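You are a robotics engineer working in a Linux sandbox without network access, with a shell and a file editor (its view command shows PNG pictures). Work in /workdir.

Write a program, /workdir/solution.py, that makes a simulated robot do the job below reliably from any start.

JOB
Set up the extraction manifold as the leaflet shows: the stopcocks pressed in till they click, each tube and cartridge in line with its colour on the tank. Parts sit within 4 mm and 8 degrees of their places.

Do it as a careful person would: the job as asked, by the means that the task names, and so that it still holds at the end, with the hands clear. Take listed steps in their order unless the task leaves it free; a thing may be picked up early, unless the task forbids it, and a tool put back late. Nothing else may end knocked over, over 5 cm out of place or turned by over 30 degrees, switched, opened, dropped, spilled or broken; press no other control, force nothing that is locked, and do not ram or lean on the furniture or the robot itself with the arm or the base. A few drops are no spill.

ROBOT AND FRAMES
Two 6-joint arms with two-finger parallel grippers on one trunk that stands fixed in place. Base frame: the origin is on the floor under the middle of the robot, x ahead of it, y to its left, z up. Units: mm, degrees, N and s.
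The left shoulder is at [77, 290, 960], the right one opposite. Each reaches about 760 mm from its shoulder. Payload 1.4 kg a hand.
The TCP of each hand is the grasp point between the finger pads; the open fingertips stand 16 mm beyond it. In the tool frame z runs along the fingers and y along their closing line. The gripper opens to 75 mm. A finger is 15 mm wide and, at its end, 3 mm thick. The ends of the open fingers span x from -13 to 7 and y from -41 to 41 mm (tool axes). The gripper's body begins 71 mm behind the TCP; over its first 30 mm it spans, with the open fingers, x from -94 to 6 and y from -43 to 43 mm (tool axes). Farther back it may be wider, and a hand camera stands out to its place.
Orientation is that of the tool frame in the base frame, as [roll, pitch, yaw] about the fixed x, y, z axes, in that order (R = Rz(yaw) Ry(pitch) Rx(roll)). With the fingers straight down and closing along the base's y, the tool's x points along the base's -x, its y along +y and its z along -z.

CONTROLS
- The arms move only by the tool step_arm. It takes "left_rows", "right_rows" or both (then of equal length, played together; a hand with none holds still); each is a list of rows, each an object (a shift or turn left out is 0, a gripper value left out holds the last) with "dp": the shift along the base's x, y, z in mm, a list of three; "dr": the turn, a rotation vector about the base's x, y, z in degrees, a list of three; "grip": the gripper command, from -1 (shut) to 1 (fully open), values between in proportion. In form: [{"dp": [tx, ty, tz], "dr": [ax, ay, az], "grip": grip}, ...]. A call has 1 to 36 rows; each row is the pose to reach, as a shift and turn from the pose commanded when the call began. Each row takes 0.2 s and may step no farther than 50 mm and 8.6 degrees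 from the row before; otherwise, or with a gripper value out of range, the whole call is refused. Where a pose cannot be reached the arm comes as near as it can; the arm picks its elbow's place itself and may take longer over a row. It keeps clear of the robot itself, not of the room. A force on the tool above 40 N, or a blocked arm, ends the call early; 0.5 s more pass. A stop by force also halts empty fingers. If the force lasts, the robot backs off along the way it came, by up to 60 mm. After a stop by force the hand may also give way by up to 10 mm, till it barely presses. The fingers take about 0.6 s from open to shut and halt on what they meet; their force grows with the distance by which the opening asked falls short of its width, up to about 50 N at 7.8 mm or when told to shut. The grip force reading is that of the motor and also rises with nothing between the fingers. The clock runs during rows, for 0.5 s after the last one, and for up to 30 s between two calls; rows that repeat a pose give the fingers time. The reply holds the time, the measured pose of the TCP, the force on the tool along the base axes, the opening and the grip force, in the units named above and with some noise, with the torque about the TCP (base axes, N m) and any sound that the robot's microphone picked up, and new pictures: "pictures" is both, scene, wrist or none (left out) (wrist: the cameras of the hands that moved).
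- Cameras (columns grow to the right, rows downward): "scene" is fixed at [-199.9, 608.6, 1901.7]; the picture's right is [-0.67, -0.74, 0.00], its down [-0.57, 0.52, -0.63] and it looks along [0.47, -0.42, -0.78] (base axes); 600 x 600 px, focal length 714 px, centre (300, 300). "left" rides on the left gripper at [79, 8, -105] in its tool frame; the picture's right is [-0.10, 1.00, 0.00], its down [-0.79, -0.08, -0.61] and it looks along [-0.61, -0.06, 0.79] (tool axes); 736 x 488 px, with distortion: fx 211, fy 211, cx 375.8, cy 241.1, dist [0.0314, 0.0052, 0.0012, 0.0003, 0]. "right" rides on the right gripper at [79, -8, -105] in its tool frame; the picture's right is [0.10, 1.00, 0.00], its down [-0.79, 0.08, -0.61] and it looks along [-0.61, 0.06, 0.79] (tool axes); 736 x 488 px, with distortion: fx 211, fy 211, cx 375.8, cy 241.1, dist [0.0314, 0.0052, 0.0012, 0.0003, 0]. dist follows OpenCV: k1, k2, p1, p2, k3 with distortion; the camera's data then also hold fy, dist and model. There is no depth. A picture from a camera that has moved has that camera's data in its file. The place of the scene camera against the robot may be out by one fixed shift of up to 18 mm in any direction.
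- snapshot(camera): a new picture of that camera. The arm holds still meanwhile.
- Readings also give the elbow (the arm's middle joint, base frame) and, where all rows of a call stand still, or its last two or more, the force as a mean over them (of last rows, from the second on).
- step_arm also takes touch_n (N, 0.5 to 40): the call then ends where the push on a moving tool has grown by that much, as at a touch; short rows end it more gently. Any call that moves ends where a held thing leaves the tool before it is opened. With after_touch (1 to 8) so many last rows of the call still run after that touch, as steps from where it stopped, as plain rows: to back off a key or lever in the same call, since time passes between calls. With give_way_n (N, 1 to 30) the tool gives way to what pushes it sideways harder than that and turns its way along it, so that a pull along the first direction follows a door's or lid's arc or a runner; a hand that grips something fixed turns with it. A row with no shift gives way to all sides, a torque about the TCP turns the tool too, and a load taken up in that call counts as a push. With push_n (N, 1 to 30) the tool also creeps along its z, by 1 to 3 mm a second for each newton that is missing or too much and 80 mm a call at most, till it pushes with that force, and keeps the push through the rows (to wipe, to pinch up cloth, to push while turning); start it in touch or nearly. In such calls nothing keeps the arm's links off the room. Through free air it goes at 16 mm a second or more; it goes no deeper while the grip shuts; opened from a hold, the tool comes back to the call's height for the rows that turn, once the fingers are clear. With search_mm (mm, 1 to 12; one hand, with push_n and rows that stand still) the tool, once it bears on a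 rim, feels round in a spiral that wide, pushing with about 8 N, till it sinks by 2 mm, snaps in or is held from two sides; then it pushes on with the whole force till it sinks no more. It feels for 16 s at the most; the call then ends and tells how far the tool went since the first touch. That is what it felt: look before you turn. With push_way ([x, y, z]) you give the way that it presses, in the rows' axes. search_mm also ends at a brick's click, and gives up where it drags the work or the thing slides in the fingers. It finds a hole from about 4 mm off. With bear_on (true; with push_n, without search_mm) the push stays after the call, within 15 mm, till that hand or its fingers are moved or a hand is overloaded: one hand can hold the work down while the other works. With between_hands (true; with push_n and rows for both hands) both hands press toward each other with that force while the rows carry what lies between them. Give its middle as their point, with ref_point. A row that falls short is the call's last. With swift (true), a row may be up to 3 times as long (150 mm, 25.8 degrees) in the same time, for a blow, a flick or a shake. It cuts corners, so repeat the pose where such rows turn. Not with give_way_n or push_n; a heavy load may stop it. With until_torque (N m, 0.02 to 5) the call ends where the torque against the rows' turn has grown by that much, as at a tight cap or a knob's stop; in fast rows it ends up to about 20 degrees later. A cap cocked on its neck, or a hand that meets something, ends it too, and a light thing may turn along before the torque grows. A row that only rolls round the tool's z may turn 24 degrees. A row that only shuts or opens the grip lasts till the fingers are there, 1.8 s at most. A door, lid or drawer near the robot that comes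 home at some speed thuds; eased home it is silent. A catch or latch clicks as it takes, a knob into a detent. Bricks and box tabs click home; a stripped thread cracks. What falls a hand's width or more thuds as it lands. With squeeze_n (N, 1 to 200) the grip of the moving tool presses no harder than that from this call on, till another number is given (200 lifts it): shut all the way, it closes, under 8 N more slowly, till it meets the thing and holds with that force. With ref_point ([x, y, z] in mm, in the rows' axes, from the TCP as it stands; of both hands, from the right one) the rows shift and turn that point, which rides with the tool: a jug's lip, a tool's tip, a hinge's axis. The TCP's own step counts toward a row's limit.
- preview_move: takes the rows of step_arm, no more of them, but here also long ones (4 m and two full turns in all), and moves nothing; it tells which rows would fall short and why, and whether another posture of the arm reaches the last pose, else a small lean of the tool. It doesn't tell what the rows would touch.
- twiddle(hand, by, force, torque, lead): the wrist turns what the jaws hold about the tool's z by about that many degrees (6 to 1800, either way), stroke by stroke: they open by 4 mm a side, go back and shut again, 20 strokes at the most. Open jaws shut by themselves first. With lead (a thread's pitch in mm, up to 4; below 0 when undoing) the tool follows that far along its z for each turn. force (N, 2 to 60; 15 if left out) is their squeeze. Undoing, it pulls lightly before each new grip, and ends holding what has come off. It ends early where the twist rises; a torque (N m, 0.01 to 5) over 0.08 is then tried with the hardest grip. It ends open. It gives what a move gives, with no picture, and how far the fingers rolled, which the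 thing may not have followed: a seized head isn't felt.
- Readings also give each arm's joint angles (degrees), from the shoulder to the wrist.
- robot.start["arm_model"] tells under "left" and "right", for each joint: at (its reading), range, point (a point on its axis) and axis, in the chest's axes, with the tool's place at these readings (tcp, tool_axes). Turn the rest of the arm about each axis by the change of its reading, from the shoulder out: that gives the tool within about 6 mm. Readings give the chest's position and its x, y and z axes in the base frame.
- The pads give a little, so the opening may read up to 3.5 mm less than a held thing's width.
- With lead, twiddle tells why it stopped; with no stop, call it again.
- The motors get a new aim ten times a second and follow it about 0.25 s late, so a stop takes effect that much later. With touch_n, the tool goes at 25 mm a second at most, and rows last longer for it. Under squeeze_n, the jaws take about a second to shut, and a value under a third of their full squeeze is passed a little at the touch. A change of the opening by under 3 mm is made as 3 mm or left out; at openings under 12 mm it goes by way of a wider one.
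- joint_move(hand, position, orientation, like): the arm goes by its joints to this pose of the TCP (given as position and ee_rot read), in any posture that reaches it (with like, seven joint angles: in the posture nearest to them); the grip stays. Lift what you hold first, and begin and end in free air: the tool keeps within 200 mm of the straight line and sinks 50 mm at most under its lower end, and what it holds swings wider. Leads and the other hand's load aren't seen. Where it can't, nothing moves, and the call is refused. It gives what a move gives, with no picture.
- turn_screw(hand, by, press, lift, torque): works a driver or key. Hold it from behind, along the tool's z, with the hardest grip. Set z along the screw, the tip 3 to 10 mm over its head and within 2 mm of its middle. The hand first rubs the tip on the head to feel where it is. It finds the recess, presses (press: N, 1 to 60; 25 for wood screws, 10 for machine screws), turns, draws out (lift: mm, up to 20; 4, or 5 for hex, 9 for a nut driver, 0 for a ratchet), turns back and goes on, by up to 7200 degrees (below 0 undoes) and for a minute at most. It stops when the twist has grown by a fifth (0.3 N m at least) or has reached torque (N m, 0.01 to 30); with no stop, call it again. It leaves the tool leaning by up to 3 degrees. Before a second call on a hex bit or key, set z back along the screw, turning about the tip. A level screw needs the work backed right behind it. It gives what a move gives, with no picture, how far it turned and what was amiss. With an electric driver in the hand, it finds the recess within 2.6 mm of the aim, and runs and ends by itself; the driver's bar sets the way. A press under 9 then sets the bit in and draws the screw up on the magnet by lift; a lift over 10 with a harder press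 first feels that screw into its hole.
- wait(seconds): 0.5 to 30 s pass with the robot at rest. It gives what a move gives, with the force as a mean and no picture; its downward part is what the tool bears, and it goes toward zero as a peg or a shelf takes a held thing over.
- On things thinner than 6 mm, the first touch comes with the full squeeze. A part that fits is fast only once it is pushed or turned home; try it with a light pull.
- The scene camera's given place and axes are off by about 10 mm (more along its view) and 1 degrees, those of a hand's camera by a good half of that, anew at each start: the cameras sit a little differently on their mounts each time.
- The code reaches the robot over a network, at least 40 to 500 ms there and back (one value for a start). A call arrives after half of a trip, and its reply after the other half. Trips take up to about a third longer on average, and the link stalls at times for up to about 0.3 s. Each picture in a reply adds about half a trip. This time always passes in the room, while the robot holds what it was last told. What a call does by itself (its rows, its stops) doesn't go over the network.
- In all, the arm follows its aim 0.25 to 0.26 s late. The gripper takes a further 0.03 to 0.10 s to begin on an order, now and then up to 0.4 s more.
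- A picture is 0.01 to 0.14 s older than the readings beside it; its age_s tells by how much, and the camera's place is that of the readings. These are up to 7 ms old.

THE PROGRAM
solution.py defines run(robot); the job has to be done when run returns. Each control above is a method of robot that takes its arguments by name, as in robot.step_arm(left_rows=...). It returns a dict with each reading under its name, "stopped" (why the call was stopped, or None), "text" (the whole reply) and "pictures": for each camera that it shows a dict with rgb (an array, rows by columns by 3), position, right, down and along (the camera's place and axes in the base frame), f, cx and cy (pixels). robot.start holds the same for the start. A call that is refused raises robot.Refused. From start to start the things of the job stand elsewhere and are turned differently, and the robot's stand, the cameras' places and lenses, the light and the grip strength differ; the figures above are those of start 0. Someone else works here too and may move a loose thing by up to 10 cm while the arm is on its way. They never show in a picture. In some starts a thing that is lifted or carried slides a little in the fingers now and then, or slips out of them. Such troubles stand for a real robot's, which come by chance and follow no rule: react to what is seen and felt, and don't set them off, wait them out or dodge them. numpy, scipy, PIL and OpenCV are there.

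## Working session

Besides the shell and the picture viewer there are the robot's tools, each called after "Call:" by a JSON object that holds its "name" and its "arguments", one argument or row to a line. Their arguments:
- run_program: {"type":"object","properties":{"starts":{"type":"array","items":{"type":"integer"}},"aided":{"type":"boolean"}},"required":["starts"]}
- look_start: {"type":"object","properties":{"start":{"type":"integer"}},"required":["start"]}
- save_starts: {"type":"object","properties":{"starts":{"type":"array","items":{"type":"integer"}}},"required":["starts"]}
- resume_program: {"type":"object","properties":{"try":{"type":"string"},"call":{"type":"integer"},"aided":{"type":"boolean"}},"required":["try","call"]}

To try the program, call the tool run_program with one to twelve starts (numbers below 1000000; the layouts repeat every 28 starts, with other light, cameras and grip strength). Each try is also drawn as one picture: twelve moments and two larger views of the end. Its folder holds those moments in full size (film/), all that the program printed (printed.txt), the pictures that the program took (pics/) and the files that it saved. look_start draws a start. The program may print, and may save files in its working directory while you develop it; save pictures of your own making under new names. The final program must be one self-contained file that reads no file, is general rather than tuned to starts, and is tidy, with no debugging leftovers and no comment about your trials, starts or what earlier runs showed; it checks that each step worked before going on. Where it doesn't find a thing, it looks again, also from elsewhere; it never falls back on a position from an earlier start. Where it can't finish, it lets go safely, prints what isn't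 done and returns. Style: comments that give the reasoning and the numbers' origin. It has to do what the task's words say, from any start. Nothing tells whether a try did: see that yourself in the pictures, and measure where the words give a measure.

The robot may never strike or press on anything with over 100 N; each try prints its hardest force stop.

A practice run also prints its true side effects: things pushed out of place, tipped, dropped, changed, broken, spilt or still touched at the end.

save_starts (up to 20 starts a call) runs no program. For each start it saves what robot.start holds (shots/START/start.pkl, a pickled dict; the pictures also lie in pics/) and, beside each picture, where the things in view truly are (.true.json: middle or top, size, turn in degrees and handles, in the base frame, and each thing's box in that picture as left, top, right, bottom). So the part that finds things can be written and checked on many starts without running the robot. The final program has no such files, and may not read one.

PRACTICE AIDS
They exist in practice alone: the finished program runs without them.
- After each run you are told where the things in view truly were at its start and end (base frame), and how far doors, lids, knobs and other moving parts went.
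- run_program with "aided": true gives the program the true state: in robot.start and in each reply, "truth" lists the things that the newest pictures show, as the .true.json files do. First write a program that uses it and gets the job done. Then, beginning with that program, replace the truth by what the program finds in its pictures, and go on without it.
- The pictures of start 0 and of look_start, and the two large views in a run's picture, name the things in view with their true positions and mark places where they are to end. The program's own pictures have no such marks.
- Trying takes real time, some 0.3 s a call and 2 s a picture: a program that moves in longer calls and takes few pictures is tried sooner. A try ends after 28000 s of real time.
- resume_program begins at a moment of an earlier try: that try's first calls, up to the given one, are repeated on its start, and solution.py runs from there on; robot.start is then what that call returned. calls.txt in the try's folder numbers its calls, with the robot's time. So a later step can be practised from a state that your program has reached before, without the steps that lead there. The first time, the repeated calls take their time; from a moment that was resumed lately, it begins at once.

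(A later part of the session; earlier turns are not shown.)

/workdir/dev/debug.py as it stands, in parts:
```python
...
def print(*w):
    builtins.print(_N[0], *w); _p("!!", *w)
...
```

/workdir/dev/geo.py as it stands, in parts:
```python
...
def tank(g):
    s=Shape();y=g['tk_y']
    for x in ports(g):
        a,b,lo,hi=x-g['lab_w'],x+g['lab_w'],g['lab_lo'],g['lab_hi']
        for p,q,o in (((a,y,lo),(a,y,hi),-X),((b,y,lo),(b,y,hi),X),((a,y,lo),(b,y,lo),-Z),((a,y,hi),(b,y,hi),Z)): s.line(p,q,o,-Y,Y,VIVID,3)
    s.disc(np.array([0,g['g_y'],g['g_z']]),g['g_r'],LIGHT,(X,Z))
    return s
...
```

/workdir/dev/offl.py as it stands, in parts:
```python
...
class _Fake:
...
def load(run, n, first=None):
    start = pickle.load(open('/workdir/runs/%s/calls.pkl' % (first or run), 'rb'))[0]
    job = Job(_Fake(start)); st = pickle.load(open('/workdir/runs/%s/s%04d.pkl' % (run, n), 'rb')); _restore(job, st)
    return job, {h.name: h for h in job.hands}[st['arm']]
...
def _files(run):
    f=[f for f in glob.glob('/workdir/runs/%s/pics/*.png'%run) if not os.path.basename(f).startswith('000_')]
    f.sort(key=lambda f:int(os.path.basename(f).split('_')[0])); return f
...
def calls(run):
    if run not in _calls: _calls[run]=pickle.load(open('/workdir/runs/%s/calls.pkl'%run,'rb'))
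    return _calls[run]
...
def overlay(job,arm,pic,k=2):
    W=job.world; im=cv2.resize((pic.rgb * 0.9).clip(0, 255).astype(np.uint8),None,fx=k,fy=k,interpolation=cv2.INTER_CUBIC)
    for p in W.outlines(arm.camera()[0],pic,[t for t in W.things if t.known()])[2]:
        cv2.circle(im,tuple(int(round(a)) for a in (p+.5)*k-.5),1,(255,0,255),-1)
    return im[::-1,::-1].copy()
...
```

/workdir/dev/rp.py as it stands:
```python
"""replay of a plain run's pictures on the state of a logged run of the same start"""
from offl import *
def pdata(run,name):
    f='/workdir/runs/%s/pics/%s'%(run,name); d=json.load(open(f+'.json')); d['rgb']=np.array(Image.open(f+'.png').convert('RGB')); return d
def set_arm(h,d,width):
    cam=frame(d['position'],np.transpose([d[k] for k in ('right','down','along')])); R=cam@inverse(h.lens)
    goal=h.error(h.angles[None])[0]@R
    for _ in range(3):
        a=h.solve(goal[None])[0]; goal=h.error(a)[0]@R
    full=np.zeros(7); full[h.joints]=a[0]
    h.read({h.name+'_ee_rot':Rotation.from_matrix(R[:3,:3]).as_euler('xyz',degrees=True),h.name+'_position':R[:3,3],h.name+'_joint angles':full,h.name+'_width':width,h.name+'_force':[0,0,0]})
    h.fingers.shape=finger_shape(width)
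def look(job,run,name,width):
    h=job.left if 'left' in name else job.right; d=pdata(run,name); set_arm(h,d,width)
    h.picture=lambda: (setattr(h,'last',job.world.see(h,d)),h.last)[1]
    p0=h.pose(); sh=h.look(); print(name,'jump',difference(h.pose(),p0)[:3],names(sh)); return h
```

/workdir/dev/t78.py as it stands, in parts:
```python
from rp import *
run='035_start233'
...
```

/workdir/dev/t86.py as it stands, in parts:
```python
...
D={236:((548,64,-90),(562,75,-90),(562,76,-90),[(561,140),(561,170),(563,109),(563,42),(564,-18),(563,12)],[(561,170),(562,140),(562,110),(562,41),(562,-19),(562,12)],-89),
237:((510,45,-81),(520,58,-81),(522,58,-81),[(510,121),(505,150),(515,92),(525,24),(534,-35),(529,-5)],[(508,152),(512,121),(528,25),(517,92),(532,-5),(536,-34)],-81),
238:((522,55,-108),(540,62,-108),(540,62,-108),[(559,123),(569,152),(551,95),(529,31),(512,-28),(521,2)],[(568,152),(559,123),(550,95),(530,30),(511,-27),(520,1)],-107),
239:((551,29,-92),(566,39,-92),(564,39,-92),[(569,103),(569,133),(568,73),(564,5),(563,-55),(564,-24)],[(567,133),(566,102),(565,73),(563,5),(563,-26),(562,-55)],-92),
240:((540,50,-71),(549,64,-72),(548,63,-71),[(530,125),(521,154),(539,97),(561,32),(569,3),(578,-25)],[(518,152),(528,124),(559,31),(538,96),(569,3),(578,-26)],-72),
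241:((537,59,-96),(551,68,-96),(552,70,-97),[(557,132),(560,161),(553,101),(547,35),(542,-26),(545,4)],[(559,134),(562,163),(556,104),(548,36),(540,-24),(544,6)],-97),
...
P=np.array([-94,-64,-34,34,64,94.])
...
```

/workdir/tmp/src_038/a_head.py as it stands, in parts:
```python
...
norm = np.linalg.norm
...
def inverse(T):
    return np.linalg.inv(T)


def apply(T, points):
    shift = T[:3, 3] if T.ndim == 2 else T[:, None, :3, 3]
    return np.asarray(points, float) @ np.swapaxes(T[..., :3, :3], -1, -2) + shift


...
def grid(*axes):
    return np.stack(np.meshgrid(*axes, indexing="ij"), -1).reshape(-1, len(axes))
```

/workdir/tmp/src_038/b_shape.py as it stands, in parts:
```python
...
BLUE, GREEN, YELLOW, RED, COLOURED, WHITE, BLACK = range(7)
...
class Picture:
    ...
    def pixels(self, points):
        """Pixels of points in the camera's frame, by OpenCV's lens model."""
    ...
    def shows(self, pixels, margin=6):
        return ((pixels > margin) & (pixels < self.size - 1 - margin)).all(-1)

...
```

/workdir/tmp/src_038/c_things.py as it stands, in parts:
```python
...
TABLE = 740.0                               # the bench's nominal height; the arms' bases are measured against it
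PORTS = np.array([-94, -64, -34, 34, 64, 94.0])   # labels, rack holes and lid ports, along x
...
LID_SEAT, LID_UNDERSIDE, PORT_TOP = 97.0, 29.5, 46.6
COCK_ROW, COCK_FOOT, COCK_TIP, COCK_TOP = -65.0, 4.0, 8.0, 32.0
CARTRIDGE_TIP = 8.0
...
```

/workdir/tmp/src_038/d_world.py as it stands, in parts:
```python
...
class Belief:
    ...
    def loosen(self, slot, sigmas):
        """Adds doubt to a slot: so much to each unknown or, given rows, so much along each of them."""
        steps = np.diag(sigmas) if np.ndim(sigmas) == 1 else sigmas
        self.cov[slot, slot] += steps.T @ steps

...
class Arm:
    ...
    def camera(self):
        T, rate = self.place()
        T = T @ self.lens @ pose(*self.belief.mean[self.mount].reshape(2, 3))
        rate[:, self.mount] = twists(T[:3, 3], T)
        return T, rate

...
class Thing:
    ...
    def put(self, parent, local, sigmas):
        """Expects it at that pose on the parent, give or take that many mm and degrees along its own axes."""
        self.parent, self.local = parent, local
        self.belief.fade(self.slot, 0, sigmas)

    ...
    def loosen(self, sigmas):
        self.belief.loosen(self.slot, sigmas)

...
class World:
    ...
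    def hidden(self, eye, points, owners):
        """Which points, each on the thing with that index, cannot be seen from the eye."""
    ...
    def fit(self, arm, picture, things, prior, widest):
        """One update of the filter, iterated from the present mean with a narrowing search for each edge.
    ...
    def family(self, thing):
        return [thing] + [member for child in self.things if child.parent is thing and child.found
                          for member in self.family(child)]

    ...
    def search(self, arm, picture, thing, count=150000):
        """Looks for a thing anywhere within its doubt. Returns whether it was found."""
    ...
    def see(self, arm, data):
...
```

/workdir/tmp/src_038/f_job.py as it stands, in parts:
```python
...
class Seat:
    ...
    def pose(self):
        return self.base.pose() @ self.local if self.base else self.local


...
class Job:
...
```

View /workdir/tmp/s0.png

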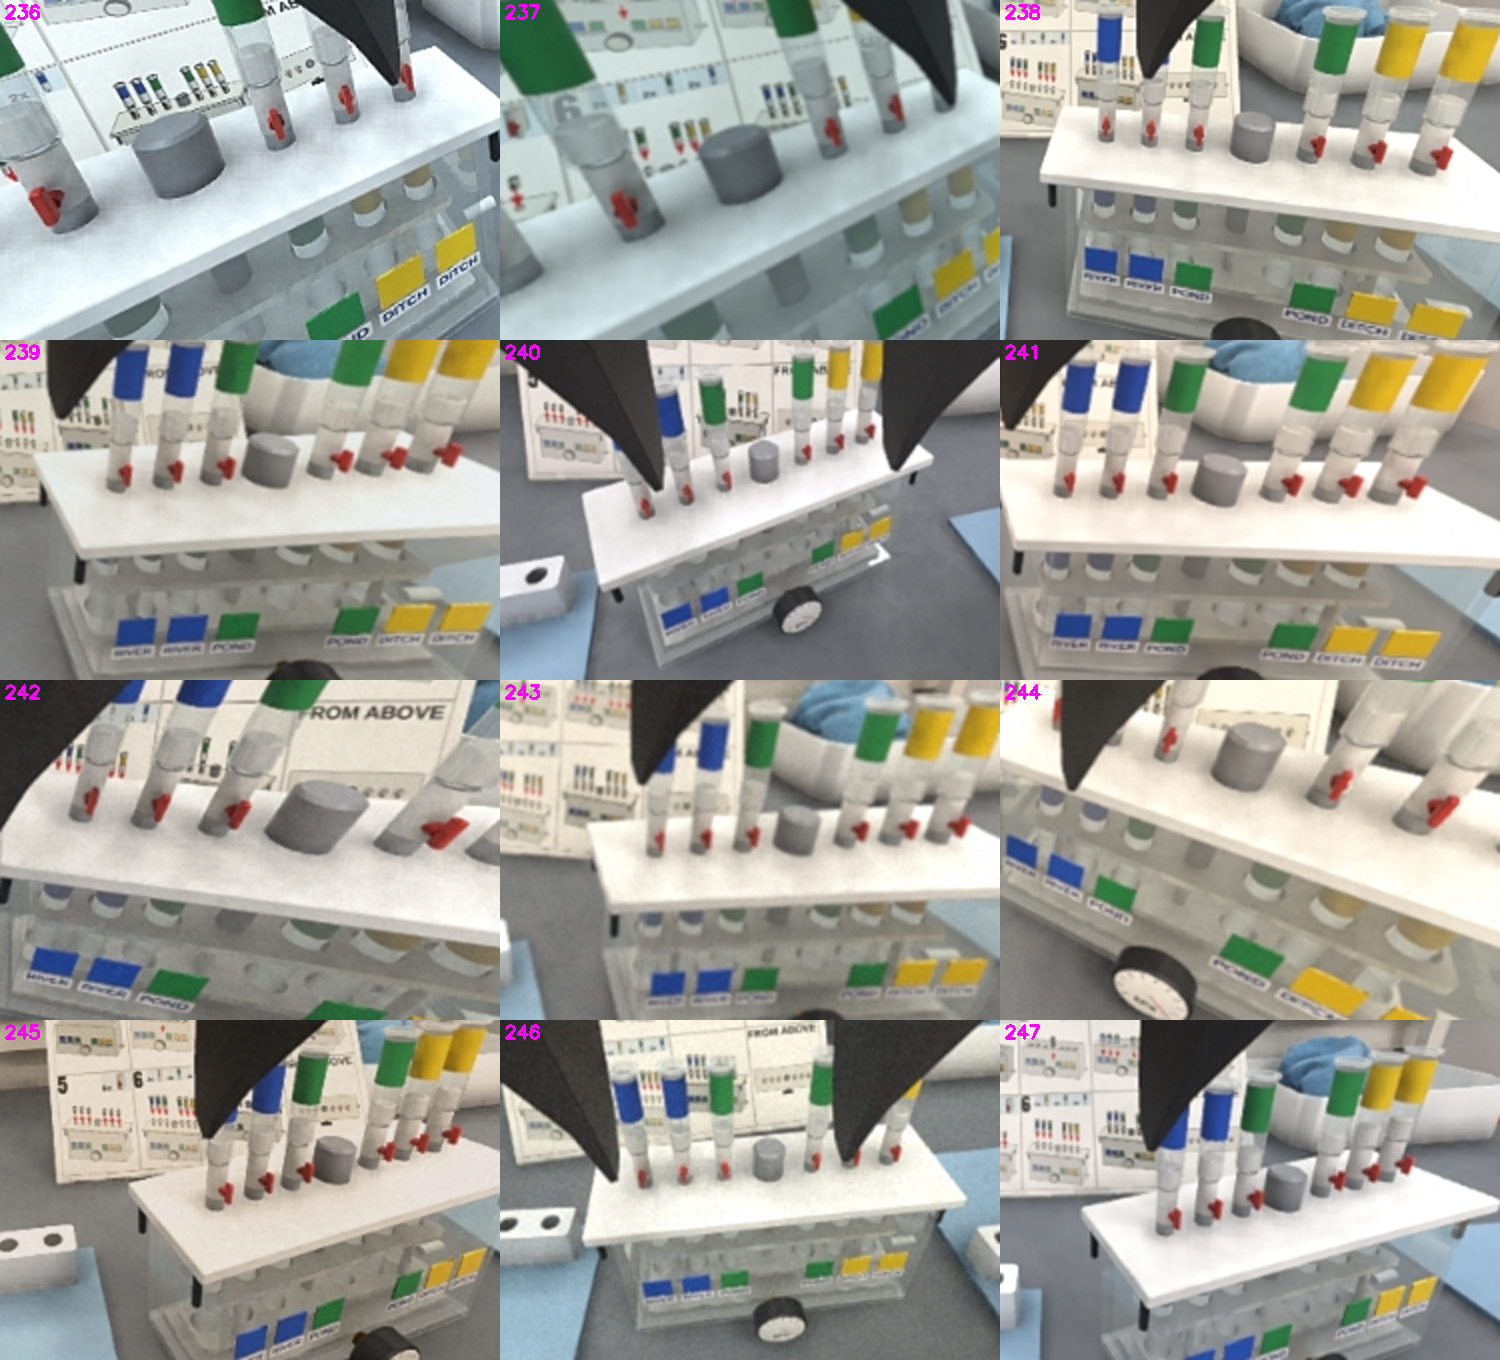

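```bash
cd /workdir; cat >> dev/t86.py <<'EOF'
print()
A={k:[] for k in ('rack','lid','tube','cart','tube-rack')}
for s,(t,r,l,tu,ca,cock) in D.items():
    a=np.radians(t[2]); R=np.array([[np.cos(a),-np.sin(a)],[np.sin(a),np.cos(a)]]); c=np.array(t[:2])+R@(-11,12.5)
    loc=lambda p:(np.array(p,float)-c)@R
    A['rack'].append(loc(r[:2])); A['lid'].append(loc(l[:2]))
    for n,g in (('tube',tu),('cart',ca)):
        q=loc(g); q[:,0]-=P[np.abs(q[:,:1]-P).argmin(1)]; A[n]+=list(q)
        if n=='tube': A['tube-rack']+=list(q-loc(r[:2])); print(s,'rack',loc(r[:2]).round(1),'lid',loc(l[:2]).round(1),'tubes mean',q.mean(0).round(1))
for n,v in A.items(): v=np.array(v); print(n,'mean',v.mean(0).round(2),'sd',v.std(0).round(2),'max',np.linalg.norm(v,axis=1).max().round(1))
EOF
python3 dev/t86.py | tail -18; sed -n 1,97p src/c_things.py; cat dev/fin.py; cat dev/mo.py; ls runs/038_start241 runs/038_start241/film; head -5 runs/038_start241/calls.txt; grep -c . runs/038_start241/calls.txt
```

```text
236 rack [0.  1.5] lid [-1.   1.5] tubes mean [-0.8  2. ]
237 rack [-0.3 -0.6] lid [0.  1.4] tubes mean [-0.2 -0.9]
238 rack [-1.2  2.5] lid [-1.2  2.5] tubes mean [-1.7  2.5]
239 rack [0.5 2.1] lid [0.6 0.1] tubes mean [0.3 2.3]
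240 rack [0.7 0.6] lid [ 1.3 -0.7] tubes mean [0.6 1.3]
241 rack [0.6 0.5] lid [-1.5  1.3] tubes mean [0.8 0.2]
242 rack [1.2 2. ] lid [1.3 0. ] tubes mean [1.4 1.5]
243 rack [0.3 1. ] lid [0.2 2. ] tubes mean [0.9 1.5]
244 rack [-0.5  1. ] lid [0.8 0.5] tubes mean [-0.6  1.1]
245 rack [-0.2  2.1] lid [-0.4  1.2] tubes mean [0.2 2.4]
246 rack [1.  1.5] lid [-2.   0.5] tubes mean [1.2 1.5]
247 rack [0.6 0.2] lid [-1.4  0.6] tubes mean [0.7 0.7]
rack mean [0.22 1.19] sd [0.66 0.89] max 2.7
lid mean [-0.27  0.9 ] sd [1.1  0.85] max 2.7
tube mean [0.23 1.33] sd [0.98 1.26] max 3.8
cart mean [-0.17  0.92] sd [0.98 0.95] max 3.3
tube-rack mean [0.01 0.14] sd [0.59 0.9 ] max 2.8
# ---------------------------------------------------------------- the things of the job
# All sizes were measured on the parts. Each thing's origin is under its middle; as the robot sees it, its x points
# to the right and its y away. Only the make of the things is known here; where they are is found in the pictures.

TABLE = 740.0                               # the bench's nominal height; the arms' bases are measured against it
PORTS = np.array([-94, -64, -34, 34, 64, 94.0])   # labels, rack holes and lid ports, along x
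SLOTS = np.arange(-100, 101, 40.0)          # the places on the two boards
MAT = 8.0                                   # a board's thickness
LABEL_Y, LABEL_Z = -42.5, 62.7
TANK_FLOOR, TANK_RIM = 8.0, 125.0
RACK_FLOOR, RACK_TOP = 6.2, 62.0
LID_SEAT, LID_UNDERSIDE, PORT_TOP = 97.0, 29.5, 46.6
COCK_ROW, COCK_FOOT, COCK_TIP, COCK_TOP = -65.0, 4.0, 8.0, 32.0
CARTRIDGE_TIP = 8.0


def tank_shape():
    """Glass gives no sure edges, so the tank is measured by its six labels and its gauge."""
    shape = Shape()
    label = np.array([(-1, 0, -1), (1, 0, -1), (1, 0, 1), (-1, 0, 1)]) * (11.4, 0, 10.45)
    for x in PORTS:
        corners = label + (x, LABEL_Y, LABEL_Z)
        for k, outward in enumerate((-Z, X, Z, -X)):
            shape.line(corners[k], corners[(k + 1) % 4], outward, -Y, Y, VIVID, 3)
        shape.box((x - 11.4, x + 11.4), (LABEL_Y, -41.5), (40, 73.1))
    shape.disc((0, -67.9, 27), 18.3, LIGHT, (X, Z))
    shape.solid([(0, y, 27) + 20 * spoke for spoke in shape.spokes(0, (X, Z)) for y in (-67.9, -42)])
    shape.box((118, 141), (-6, 6), (46, 58))
    for side in (-1, 1):
        shape.box((-118, 118), sorted((36 * side, 42 * side)), (0, TANK_RIM), opaque=False)
        shape.box(sorted((112 * side, 118 * side)), (-42, 42), (0, TANK_RIM), opaque=False)
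    shape.mark(PORTS, [LABEL_Y], LABEL_Z, COLOURED)
    shape.mark([-124, 0, 124], [LABEL_Y], LABEL_Z, COLOURED, -1)
    shape.mark([-64, 64], [LABEL_Y], LABEL_Z + 24, COLOURED, -1)
    shape.mark([0], [-55], 47, BLACK)
    return shape


def rack_shape():
    shape = Shape()
    shape.box((-107.9, 107.9), (-21, 21), (RACK_TOP - 3, RACK_TOP), LIGHT, 7)
    shape.box((-107.9, 107.9), (-21, 21), (22, 26))
    shape.box((-108.1, 108.1), (-30.1, 30.1), (1.4, 6.4), LIGHT, 7)
    shape.cylinder((RACK_TOP, 108.5), 6.9, ANY, "tb")
    for x in PORTS:
        shape.disc((x, 0, RACK_TOP), 8.65, DARK)
    shape.mark([-100, -79, -49, -20, 20, 49, 79, 100], [-15, 15], RACK_TOP, WHITE)
    shape.mark([-100, -60, -20, 20, 60, 100], [31], RACK_TOP, WHITE, -1)
    shape.mark([-122, 122], [0, 15], RACK_TOP, WHITE, -1)
    shape.mark([0], [0], 85, WHITE, -1)
    return shape


def lid_shape():
    shape = Shape()
    shape.box((-133.3, 133.3), (-45.4, 45.4), (LID_UNDERSIDE, 38), LIGHT, 4)
    shape.cylinder((38, 63.5), 11.9, DARK, "tb")
    for x in PORTS:
        shape.cylinder((38, PORT_TOP), 6, DARK, "tb", x)
        shape.disc((x, 0, PORT_TOP), 2.6, DARK)
    for x, y in grid((-126, 126), (-30, 30)):
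        shape.cylinder((0, LID_UNDERSIDE), 3, x=x, y=y)
    shape.mark([-124, -62, 0, 62, 124], [-37, 37], 38, WHITE)
    shape.mark([-124, -62, 0, 62, 124], [-60, 54], 38, WHITE, -1)
    shape.mark([-146, 146], [-30, 30], 38, WHITE, -1)
    shape.mark([-6, 0, 6], [0], 55, WHITE, -1)
    return shape


def tube_board_shape():
    shape = Shape(6.1)
    shape.box((-138.9, 138.9), (-179.3, 28.8), (0, MAT), VIVID, foot=False)
    shape.box((-120.3, 120.3), (-17.3, 17.3), (MAT, MAT + 39.9), LIGHT, foot=False)
    shape.mark([-114, -40, 40, 114], [-11], MAT + 40, WHITE)
    shape.mark([-120, -80, -40, 0, 40, 80, 120], [0], MAT + 80, COLOURED, -1)
    return shape


def cartridge_board_shape():
    shape = Shape(6.1)
    shape.box((-123.9, 123.9), (-84.7, 153.3), (0, MAT), VIVID, foot=False)
    shape.box((-118.2, 118.2), (-16, 16), (MAT, MAT + 36.1), LIGHT, foot=False)
    shape.box((-116, 116), (COCK_ROW - 11, COCK_ROW + 11), (MAT, MAT + 12.6), LIGHT, foot=False)
    shape.mark([-112, -40, 40, 112], [-10], MAT + 36, WHITE)
    shape.mark([-112, -40, 40, 112], [COCK_ROW], MAT + 12.6, WHITE)
    shape.mark([-120, -80, -40, 0, 40, 80, 120], [0], MAT + 55, COLOURED, -1)
    return shape


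def tube_shape():
    shape = Shape()
    shape.cylinder((64.3, 96.5), 8.1, VIVID, "nb")
    shape.cylinder((0, 100), 8)
    shape.mark([0], [0], 76, COLOURED)
    return shape


"""fin.py batch: the last picture of each try, cut round the tank"""
import sys,glob,os,json,cv2,numpy as np
from sheet import sheet
ims=[];labs=[]
for d in sorted(glob.glob('/workdir/runs/%s_start*'%sys.argv[1])):
    f=sorted(glob.glob(d+'/pics/*.png'),key=lambda f:int(os.path.basename(f).split('_')[0]))[-int(sys.argv[2])]
    im=cv2.imread(f)[::-1,::-1]; j=json.load(open(f[:-4]+'.json'))
    p=np.array([545,55,870])-j['position']; c=np.array([p@j[k] for k in ('right','down','along')])
    x,y=735-(c[0]/c[2]*j['f']+j['cx']),487-(c[1]/c[2]*j['f']+j['cy']); x=int(np.clip(x,125,610)); y=int(np.clip(y,85,402))
    ims.append(cv2.resize(im[y-85:y+85,x-125:x+125,::-1],None,fx=2,fy=2,interpolation=cv2.INTER_CUBIC)); labs.append(d[-3:])
sheet(ims,'/workdir/tmp/s0.png',3,labels=labs)
import sys,cv2,numpy as np
# mo.py run cols scale name... -> tmp/s0.png (pictures turned upright)
run,cols,sc=sys.argv[1],int(sys.argv[2]),float(sys.argv[3]); ims=[]
for n in sys.argv[4:]:
    n,*box=n.split(':')
    im=cv2.imread(f'/workdir/runs/{run}/pics/{n}.png')[::-1,::-1].copy()
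    if box: x0,y0,x1,y1=map(int,box[0].split(',')); im=im[y0:y1,x0:x1]
    im=cv2.resize(im,None,fx=sc,fy=sc,interpolation=cv2.INTER_CUBIC); cv2.putText(im,n,(5,18),0,0.6,(0,255,255),2); ims.append(im)
h=max(i.shape[0] for i in ims); w=max(i.shape[1] for i in ims)
ims=[cv2.copyMakeBorder(i,0,h-i.shape[0],0,w-i.shape[1],0) for i in ims]
while len(ims)%cols: ims.append(np.zeros_like(ims[0]))
cv2.imwrite('/workdir/tmp/s0.png',np.vstack([np.hstack(ims[k:k+cols]) for k in range(0,len(ims),cols)]))
runs/038_start241:
calls.txt
film
film.png
pics
printed.txt
solution.py

runs/038_start241/film:
00_0s.png
01_55s.png
02_110s.png
03_191s.png
04_293s.png
05_454s.png
06_659s.png
07_811s.png
08_1000s.png
09_1301s.png
10_1606s.png
11_1932s.png
1 2.4 s step_arm
2 3.2 s step_arm
3 4.5 s step_arm
4 10.4 s step_arm
5 11.2 s step_arm
1149
```

View /workdir/runs/038_start241/film.png

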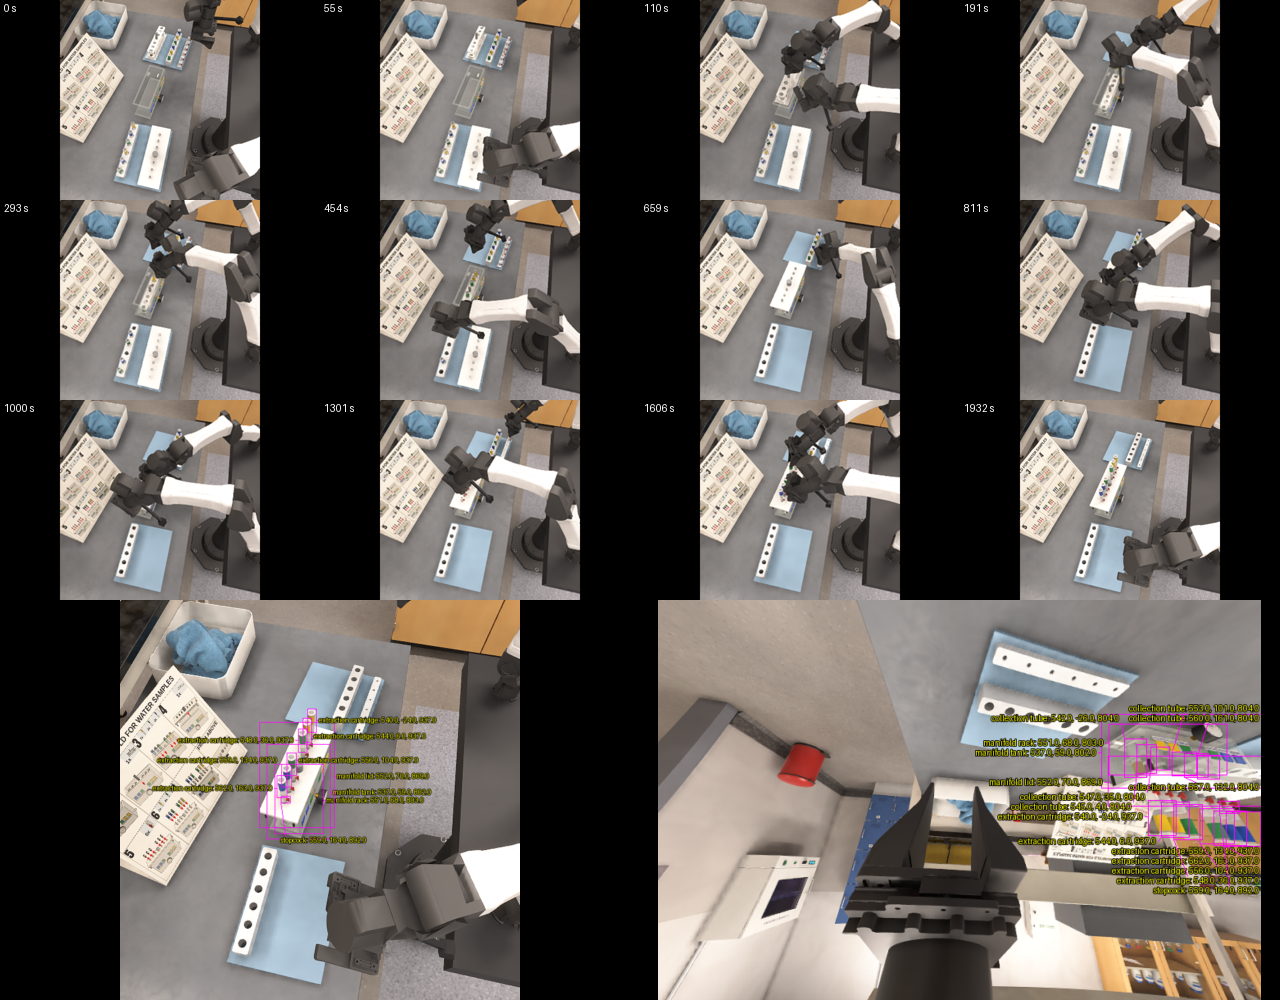

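```bash
cd /workdir/dev; cat > t87.py <<'EOF'
"""turn of all six stopcocks against the lid, measured afresh from a try's last pictures"""
from rp import *
import io,contextlib
with contextlib.redirect_stdout(io.StringIO()): from t86 import D
def measure(s):
    run='038_start%d'%s; start=pickle.load(open('/workdir/runs/036_start233/calls.pkl','rb'))[0]
    job=Job(_Fake(start)); W=job.world; t=D[s][0]
    T=pose((t[0],t[1],TABLE),t[2]*Z)@pose((-11,13,0))
    for th in W.things:
        if th.name not in ('fingers','gripper'): th.found=False
    job.tank.put(None,T,[.02]*6); job.lid.put(job.tank,pose(LID_SEAT*Z),[1.5,1.5,.2,.1,.1,.7]); job.tank.found=job.lid.found=True
    for k,x in enumerate(PORTS):
        c,a=job.stopcocks[k],job.cartridges[k]
        c.put(job.lid,pose((x,0,PORT_TOP-COCK_TIP)),[.2,.2,.3,.3,.3,.02]); a.put(c,pose((COCK_TOP-CARTRIDGE_TIP)*Z),[.2,.2,.3,1,1,.02]); c.found=a.found=True; a.votes[0,k//2]=100
    h=job.left; out=[]
    fs=[f for f in _files(run) if 'left' in f][-2:]
    for f in fs:
        d=pdata(run,os.path.basename(f)[:-4]); W.belief.loosen(h.rest,[4,4,4,1,1,1]); set_arm(h,d,75)
        pic=W.see(h,d); h.last=pic
        ok=W.search(h,pic,job.tank); W.belief.cov,_=W.fit(h,pic,W.family(job.tank),W.belief.mean,3)
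        back=inverse(h.camera()[0]); red=pic.looks[RED]; row=[]; turns=np.arange(-25,25.1,1)
        for c in job.stopcocks:
            # overlap of the drawn handle and its stem with the red pixels round it
            sc=[]; base=back@c.pose(); px=pic.pixels(apply(base,(0,-8,17)))
            if not pic.shows(px[None])[0] or W.hidden(h.camera()[0][:3,3],apply(c.pose(),[(0,-14.5,17)]),np.array([-1]))[0]: row.append(np.nan); continue
            r=int(211*16/norm(base[:3,3])*1.3); x0,y0=(px.round().astype(int)-r).clip(0); k=6
            obs=cv2.resize(red[y0:y0+2*r,x0:x0+2*r].astype(np.float32),None,fx=k,fy=k,interpolation=cv2.INTER_LINEAR).clip(0,1)
            for a in turns:
                m=np.zeros(obs.shape,np.uint8); B=base@pose(degrees=a*Z)
                stem=np.array([(2.6*np.cos(u),y,16.4+2.6*np.sin(u)) for u in np.arange(12)*np.pi/6 for y in (-6,-9)])
                for pts in (grid((-1.4,1.4),(-13.8,-8.1),(9.9,22.9)),stem):
                    cv2.fillConvexPoly(m,cv2.convexHull(((pic.pixels(apply(B,pts))-(x0,y0)+.5)*k-.5).round().astype(np.int32)),1)
                sc.append(((obs-.5)*m).sum())
            sc=np.array(sc); w=(sc-sc.max()+.05*abs(sc.max())).clip(0); row.append(w@turns/w.sum())
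        out.append((ok,np.array(row)))
    return out,overlay(job,h,pic,2)
for s in map(int,sys.argv[1:]):
    out,im=measure(s); print(s,*['%s %s'%(ok,r.round(0)) for ok,r in out],'truth of one:',D[s][5]-D[s][2][2],flush=True); cv2.imwrite('/workdir/tmp/h%d.png'%s,im[...,::-1])
EOF
sed -i 's/^from rp import \*/from rp import *\nfrom offl import _Fake,_files/' t87.py
export OMP_NUM_THREADS=1 OPENBLAS_NUM_THREADS=1; (python3 t87.py 241 236 237 238 239 240 > ../tmp/a.txt 2>&1 &  python3 t87.py 242 243 244 245 246 247 > ../tmp/b.txt 2>&1; wait); cat ../tmp/a.txt ../tmp/b.txt
python3 - <<'EOF'
import cv2,numpy as np
ims=[cv2.imread('/workdir/tmp/h%d.png'%s)[250:850] for s in (241,242)]
cv2.imwrite('/workdir/tmp/s0.png',np.vstack(ims))
EOF
```

```text
241 True [-2. -2. -1. -1. -1. nan] True [-3. -4. -2. -2. -2. -0.] truth of one: 0
236 True [ 1. -1. -1. -1. -2. -2.] True [nan -0. -0. -0. -1. -2.] truth of one: 1
237 True [-1. -0. -3. nan -4. -2.] True [nan  1.  1. -0. -2. nan] truth of one: 0
238 True [ 2. nan -1. -0. -1. -0.] True [ 1. -1. -2. -1. -1. -1.] truth of one: 1
239 True [nan  1.  1. -1. nan -3.] True [-3. -3. -3. -2. -2. -1.] truth of one: 0
240 True [nan -0.  0. -4. -2. nan] True [ 1.  0. -1. -6. -2. -5.] truth of one: -1
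242 True [ 1. -0. -1. -1. -2. -3.] True [-2. -2. -2. -0.  1. nan] truth of one: 0
243 True [ 1. -2. -1. -2. -3. -4.] True [-5. -4. -3. -3. -2. -2.] truth of one: -1
244 True [nan  2.  3. -1. -0. -1.] True [ 3. nan -1. -1. -1. -2.] truth of one: 1
245 True [nan -0.  0. -2. -2. nan] True [-2. -1.  5.  3.  6.  6.] truth of one: 0
246 True [-0.  1.  1. -1. -2. -4.] True [ 2. -1.  1. -1. nan -3.] truth of one: -1
247 True [nan  1.  1. -0. -3. nan] True [-4. -2.  4.  4.  5. 10.] truth of one: 0
```

View /workdir/tmp/s0.png

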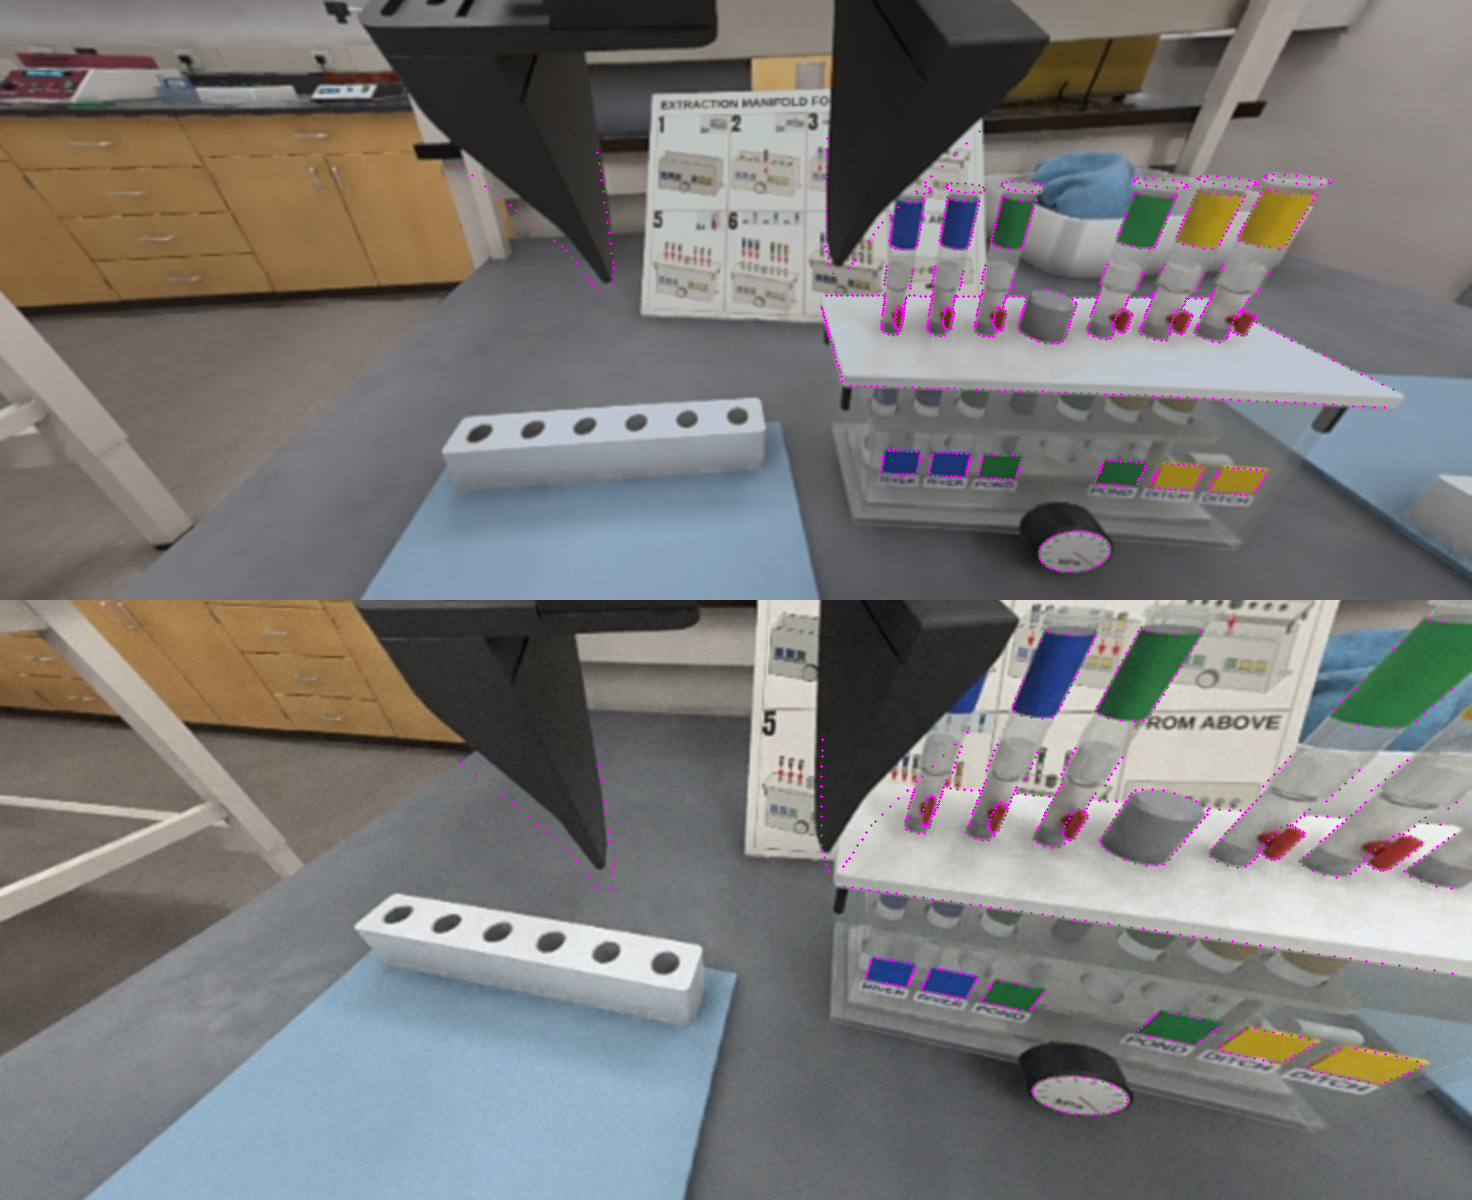

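```bash
cd /workdir/dev; sed -e "s/fs=\[f for f in _files(run) if 'left' in f\]\[-2:\]/fs=[FILE]; h=job.left if 'left' in FILE else job.right/" -e '/^for s in map/,$d' t87.py > t88.py
cat >> t88.py <<'EOF'
s=int(sys.argv[1]); ims=[]
for FILE in _files('038_start%d'%s)[-int(sys.argv[2]):]:
    d=json.load(open(FILE[:-4]+'.json')); t=D[s][0]; T=pose((t[0],t[1],TABLE),t[2]*Z)@pose((-11,13,0))
    eye=apply(inverse(T),np.array(d['position']))-(94,0,152)
    out,im=measure(s); print(os.path.basename(FILE),out[0][0],out[0][1].round(0),'eye from 6th',eye.round(0),flush=True); cv2.imwrite('/workdir/tmp/h%d_%s'%(s,os.path.basename(FILE)),im[...,::-1])
EOF
export OMP_NUM_THREADS=1 OPENBLAS_NUM_THREADS=1; (python3 t88.py 247 9 > ../tmp/a.txt 2>&1 & python3 t88.py 245 9 > ../tmp/b.txt 2>&1; wait); cat ../tmp/a.txt; echo; cat ../tmp/b.txt
```

```text
1144_left.png True [-2. -3. -1.  0. -0.  7.] eye from 6th [-300. -173.  121.]
1147_left.png True [ 0. -0.  0. -2. nan -1.] eye from 6th [-130. -206.  102.]
1149_left.png True [ 3.  1.  0. -1. -4.  0.] eye from 6th [-102. -253.  182.]
1151_left.png True [ 0. -1. -0. -2. nan -2.] eye from 6th [-186. -217.  150.]
1153_left.png True [nan nan  0. -0. -1. -2.] eye from 6th [ -74. -207.  104.]
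1155_left.png True [-2. -3.  1.  2.  3.  5.] eye from 6th [-302. -195.  158.]
1157_left.png True [ 0. -3. -1. nan -1. -2.] eye from 6th [-217. -218.  152.]
1159_left.png True [nan  1.  1. -0. -3. nan] eye from 6th [-101. -206.  101.]
1161_left.png True [-3. -3.  4.  2.  5.  8.] eye from 6th [-334. -196.  160.]

1199_left.png True [-1. -2.  1.  1.  4.  7.] eye from 6th [-294. -171.  120.]
1201_left.png True [ 0.  0.  0. -2. nan -3.] eye from 6th [-124. -219.  103.]
1203_left.png True [-0. -2. -2. -3. nan nan] eye from 6th [-195. -239.  207.]
1205_left.png True [  2.  -1.  -2.  -2.  nan -24.] eye from 6th [-180. -219.  154.]
1207_left.png True [nan nan  0. -0. -0. -2.] eye from 6th [ -61. -217.  102.]
1209_left.png True [-3. -3. -4.  2. -1.  2.] eye from 6th [-300. -194.  161.]
1211_left.png True [ -1.  -2.  -2.  nan -24.  -2.] eye from 6th [-211. -220.  152.]
1213_left.png True [nan -0.  0. -2. -2. nan] eye from 6th [ -95. -217.  102.]
1216_left.png True [-2. -2.  4.  7.  8.  6.] eye from 6th [-329. -195.  158.]
```

```bash
cd /workdir; python3 - <<'EOF'
import cv2,numpy as np
ims=[]
for n in ('1205','1211','1207'):
    im=cv2.imread('tmp/h245_%s_left.png'%n)[300:700,450:1250].copy(); cv2.putText(im,n,(5,25),0,0.8,(0,255,255),2); ims.append(im)
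cv2.imwrite('tmp/s0.png',cv2.resize(np.vstack(ims),None,fx=1.2,fy=1.2,interpolation=cv2.INTER_CUBIC))
EOF
cmp solution.py runs/038_start247/solution.py && echo "tested build in place"; python3 -m py_compile solution.py && echo compiles; grep -n "^import\|^from" solution.py; grep -n -i "debug\|trial \|start [0-9]\|earlier run\|TODO\|open(" solution.py; sed -n 1,32p solution.py
```

```text
tested build in place
compiles
14:import cv2
15:import numpy as np
16:from scipy.linalg import block_diag
17:from scipy.ndimage import grey_dilation
18:from scipy.spatial import ConvexHull
19:from scipy.spatial.transform import Rotation
"""Sets up the extraction manifold as its leaflet shows.

The order is the leaflet's: the rack into the tank, six tubes into the rack, the lid on, six stopcocks pressed into the
lid till they click, their handles to the front, and six cartridges on top. Each tube and cartridge goes in line with
the label of its colour.

The arms' readings are off by far more than the holes forgive, so nothing is done blind. One Kalman filter holds the
poses of all things and the errors of both arms, and learns them by fitting the things' outlines to the pictures of the
hand cameras. One hand carries a part while the other watches it from the side. Each step is checked, and what has
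slipped, fallen or been moved is looked for and taken up again.

Units are mm, degrees and N. A pose is a 4 x 4 matrix, in the base frame unless it is said to be on something.
"""
import cv2
import numpy as np
from scipy.linalg import block_diag
from scipy.ndimage import grey_dilation
from scipy.spatial import ConvexHull
from scipy.spatial.transform import Rotation

X, Y, Z = np.eye(3)
norm = np.linalg.norm


class Setback(Exception):
    """A step has gone wrong. Looking again and trying anew may mend it."""


# ---------------------------------------------------------------- poses

def pose(position=(0, 0, 0), degrees=(0, 0, 0)):
    """The matrix of a position and a rotation vector, or a stack of them."""
```

View /workdir/tmp/s0.png

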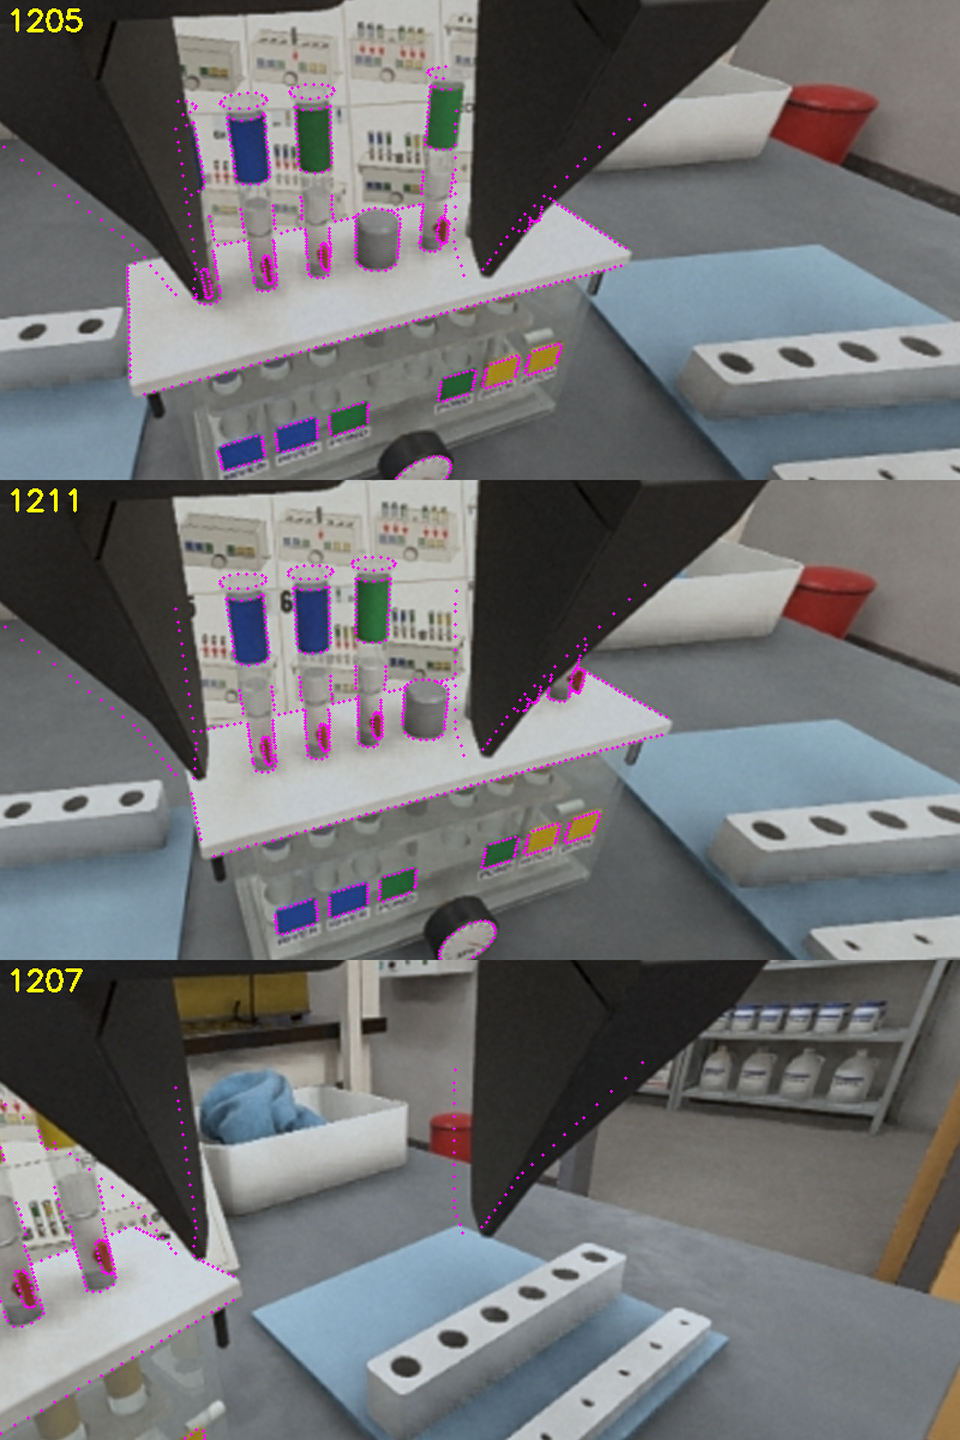

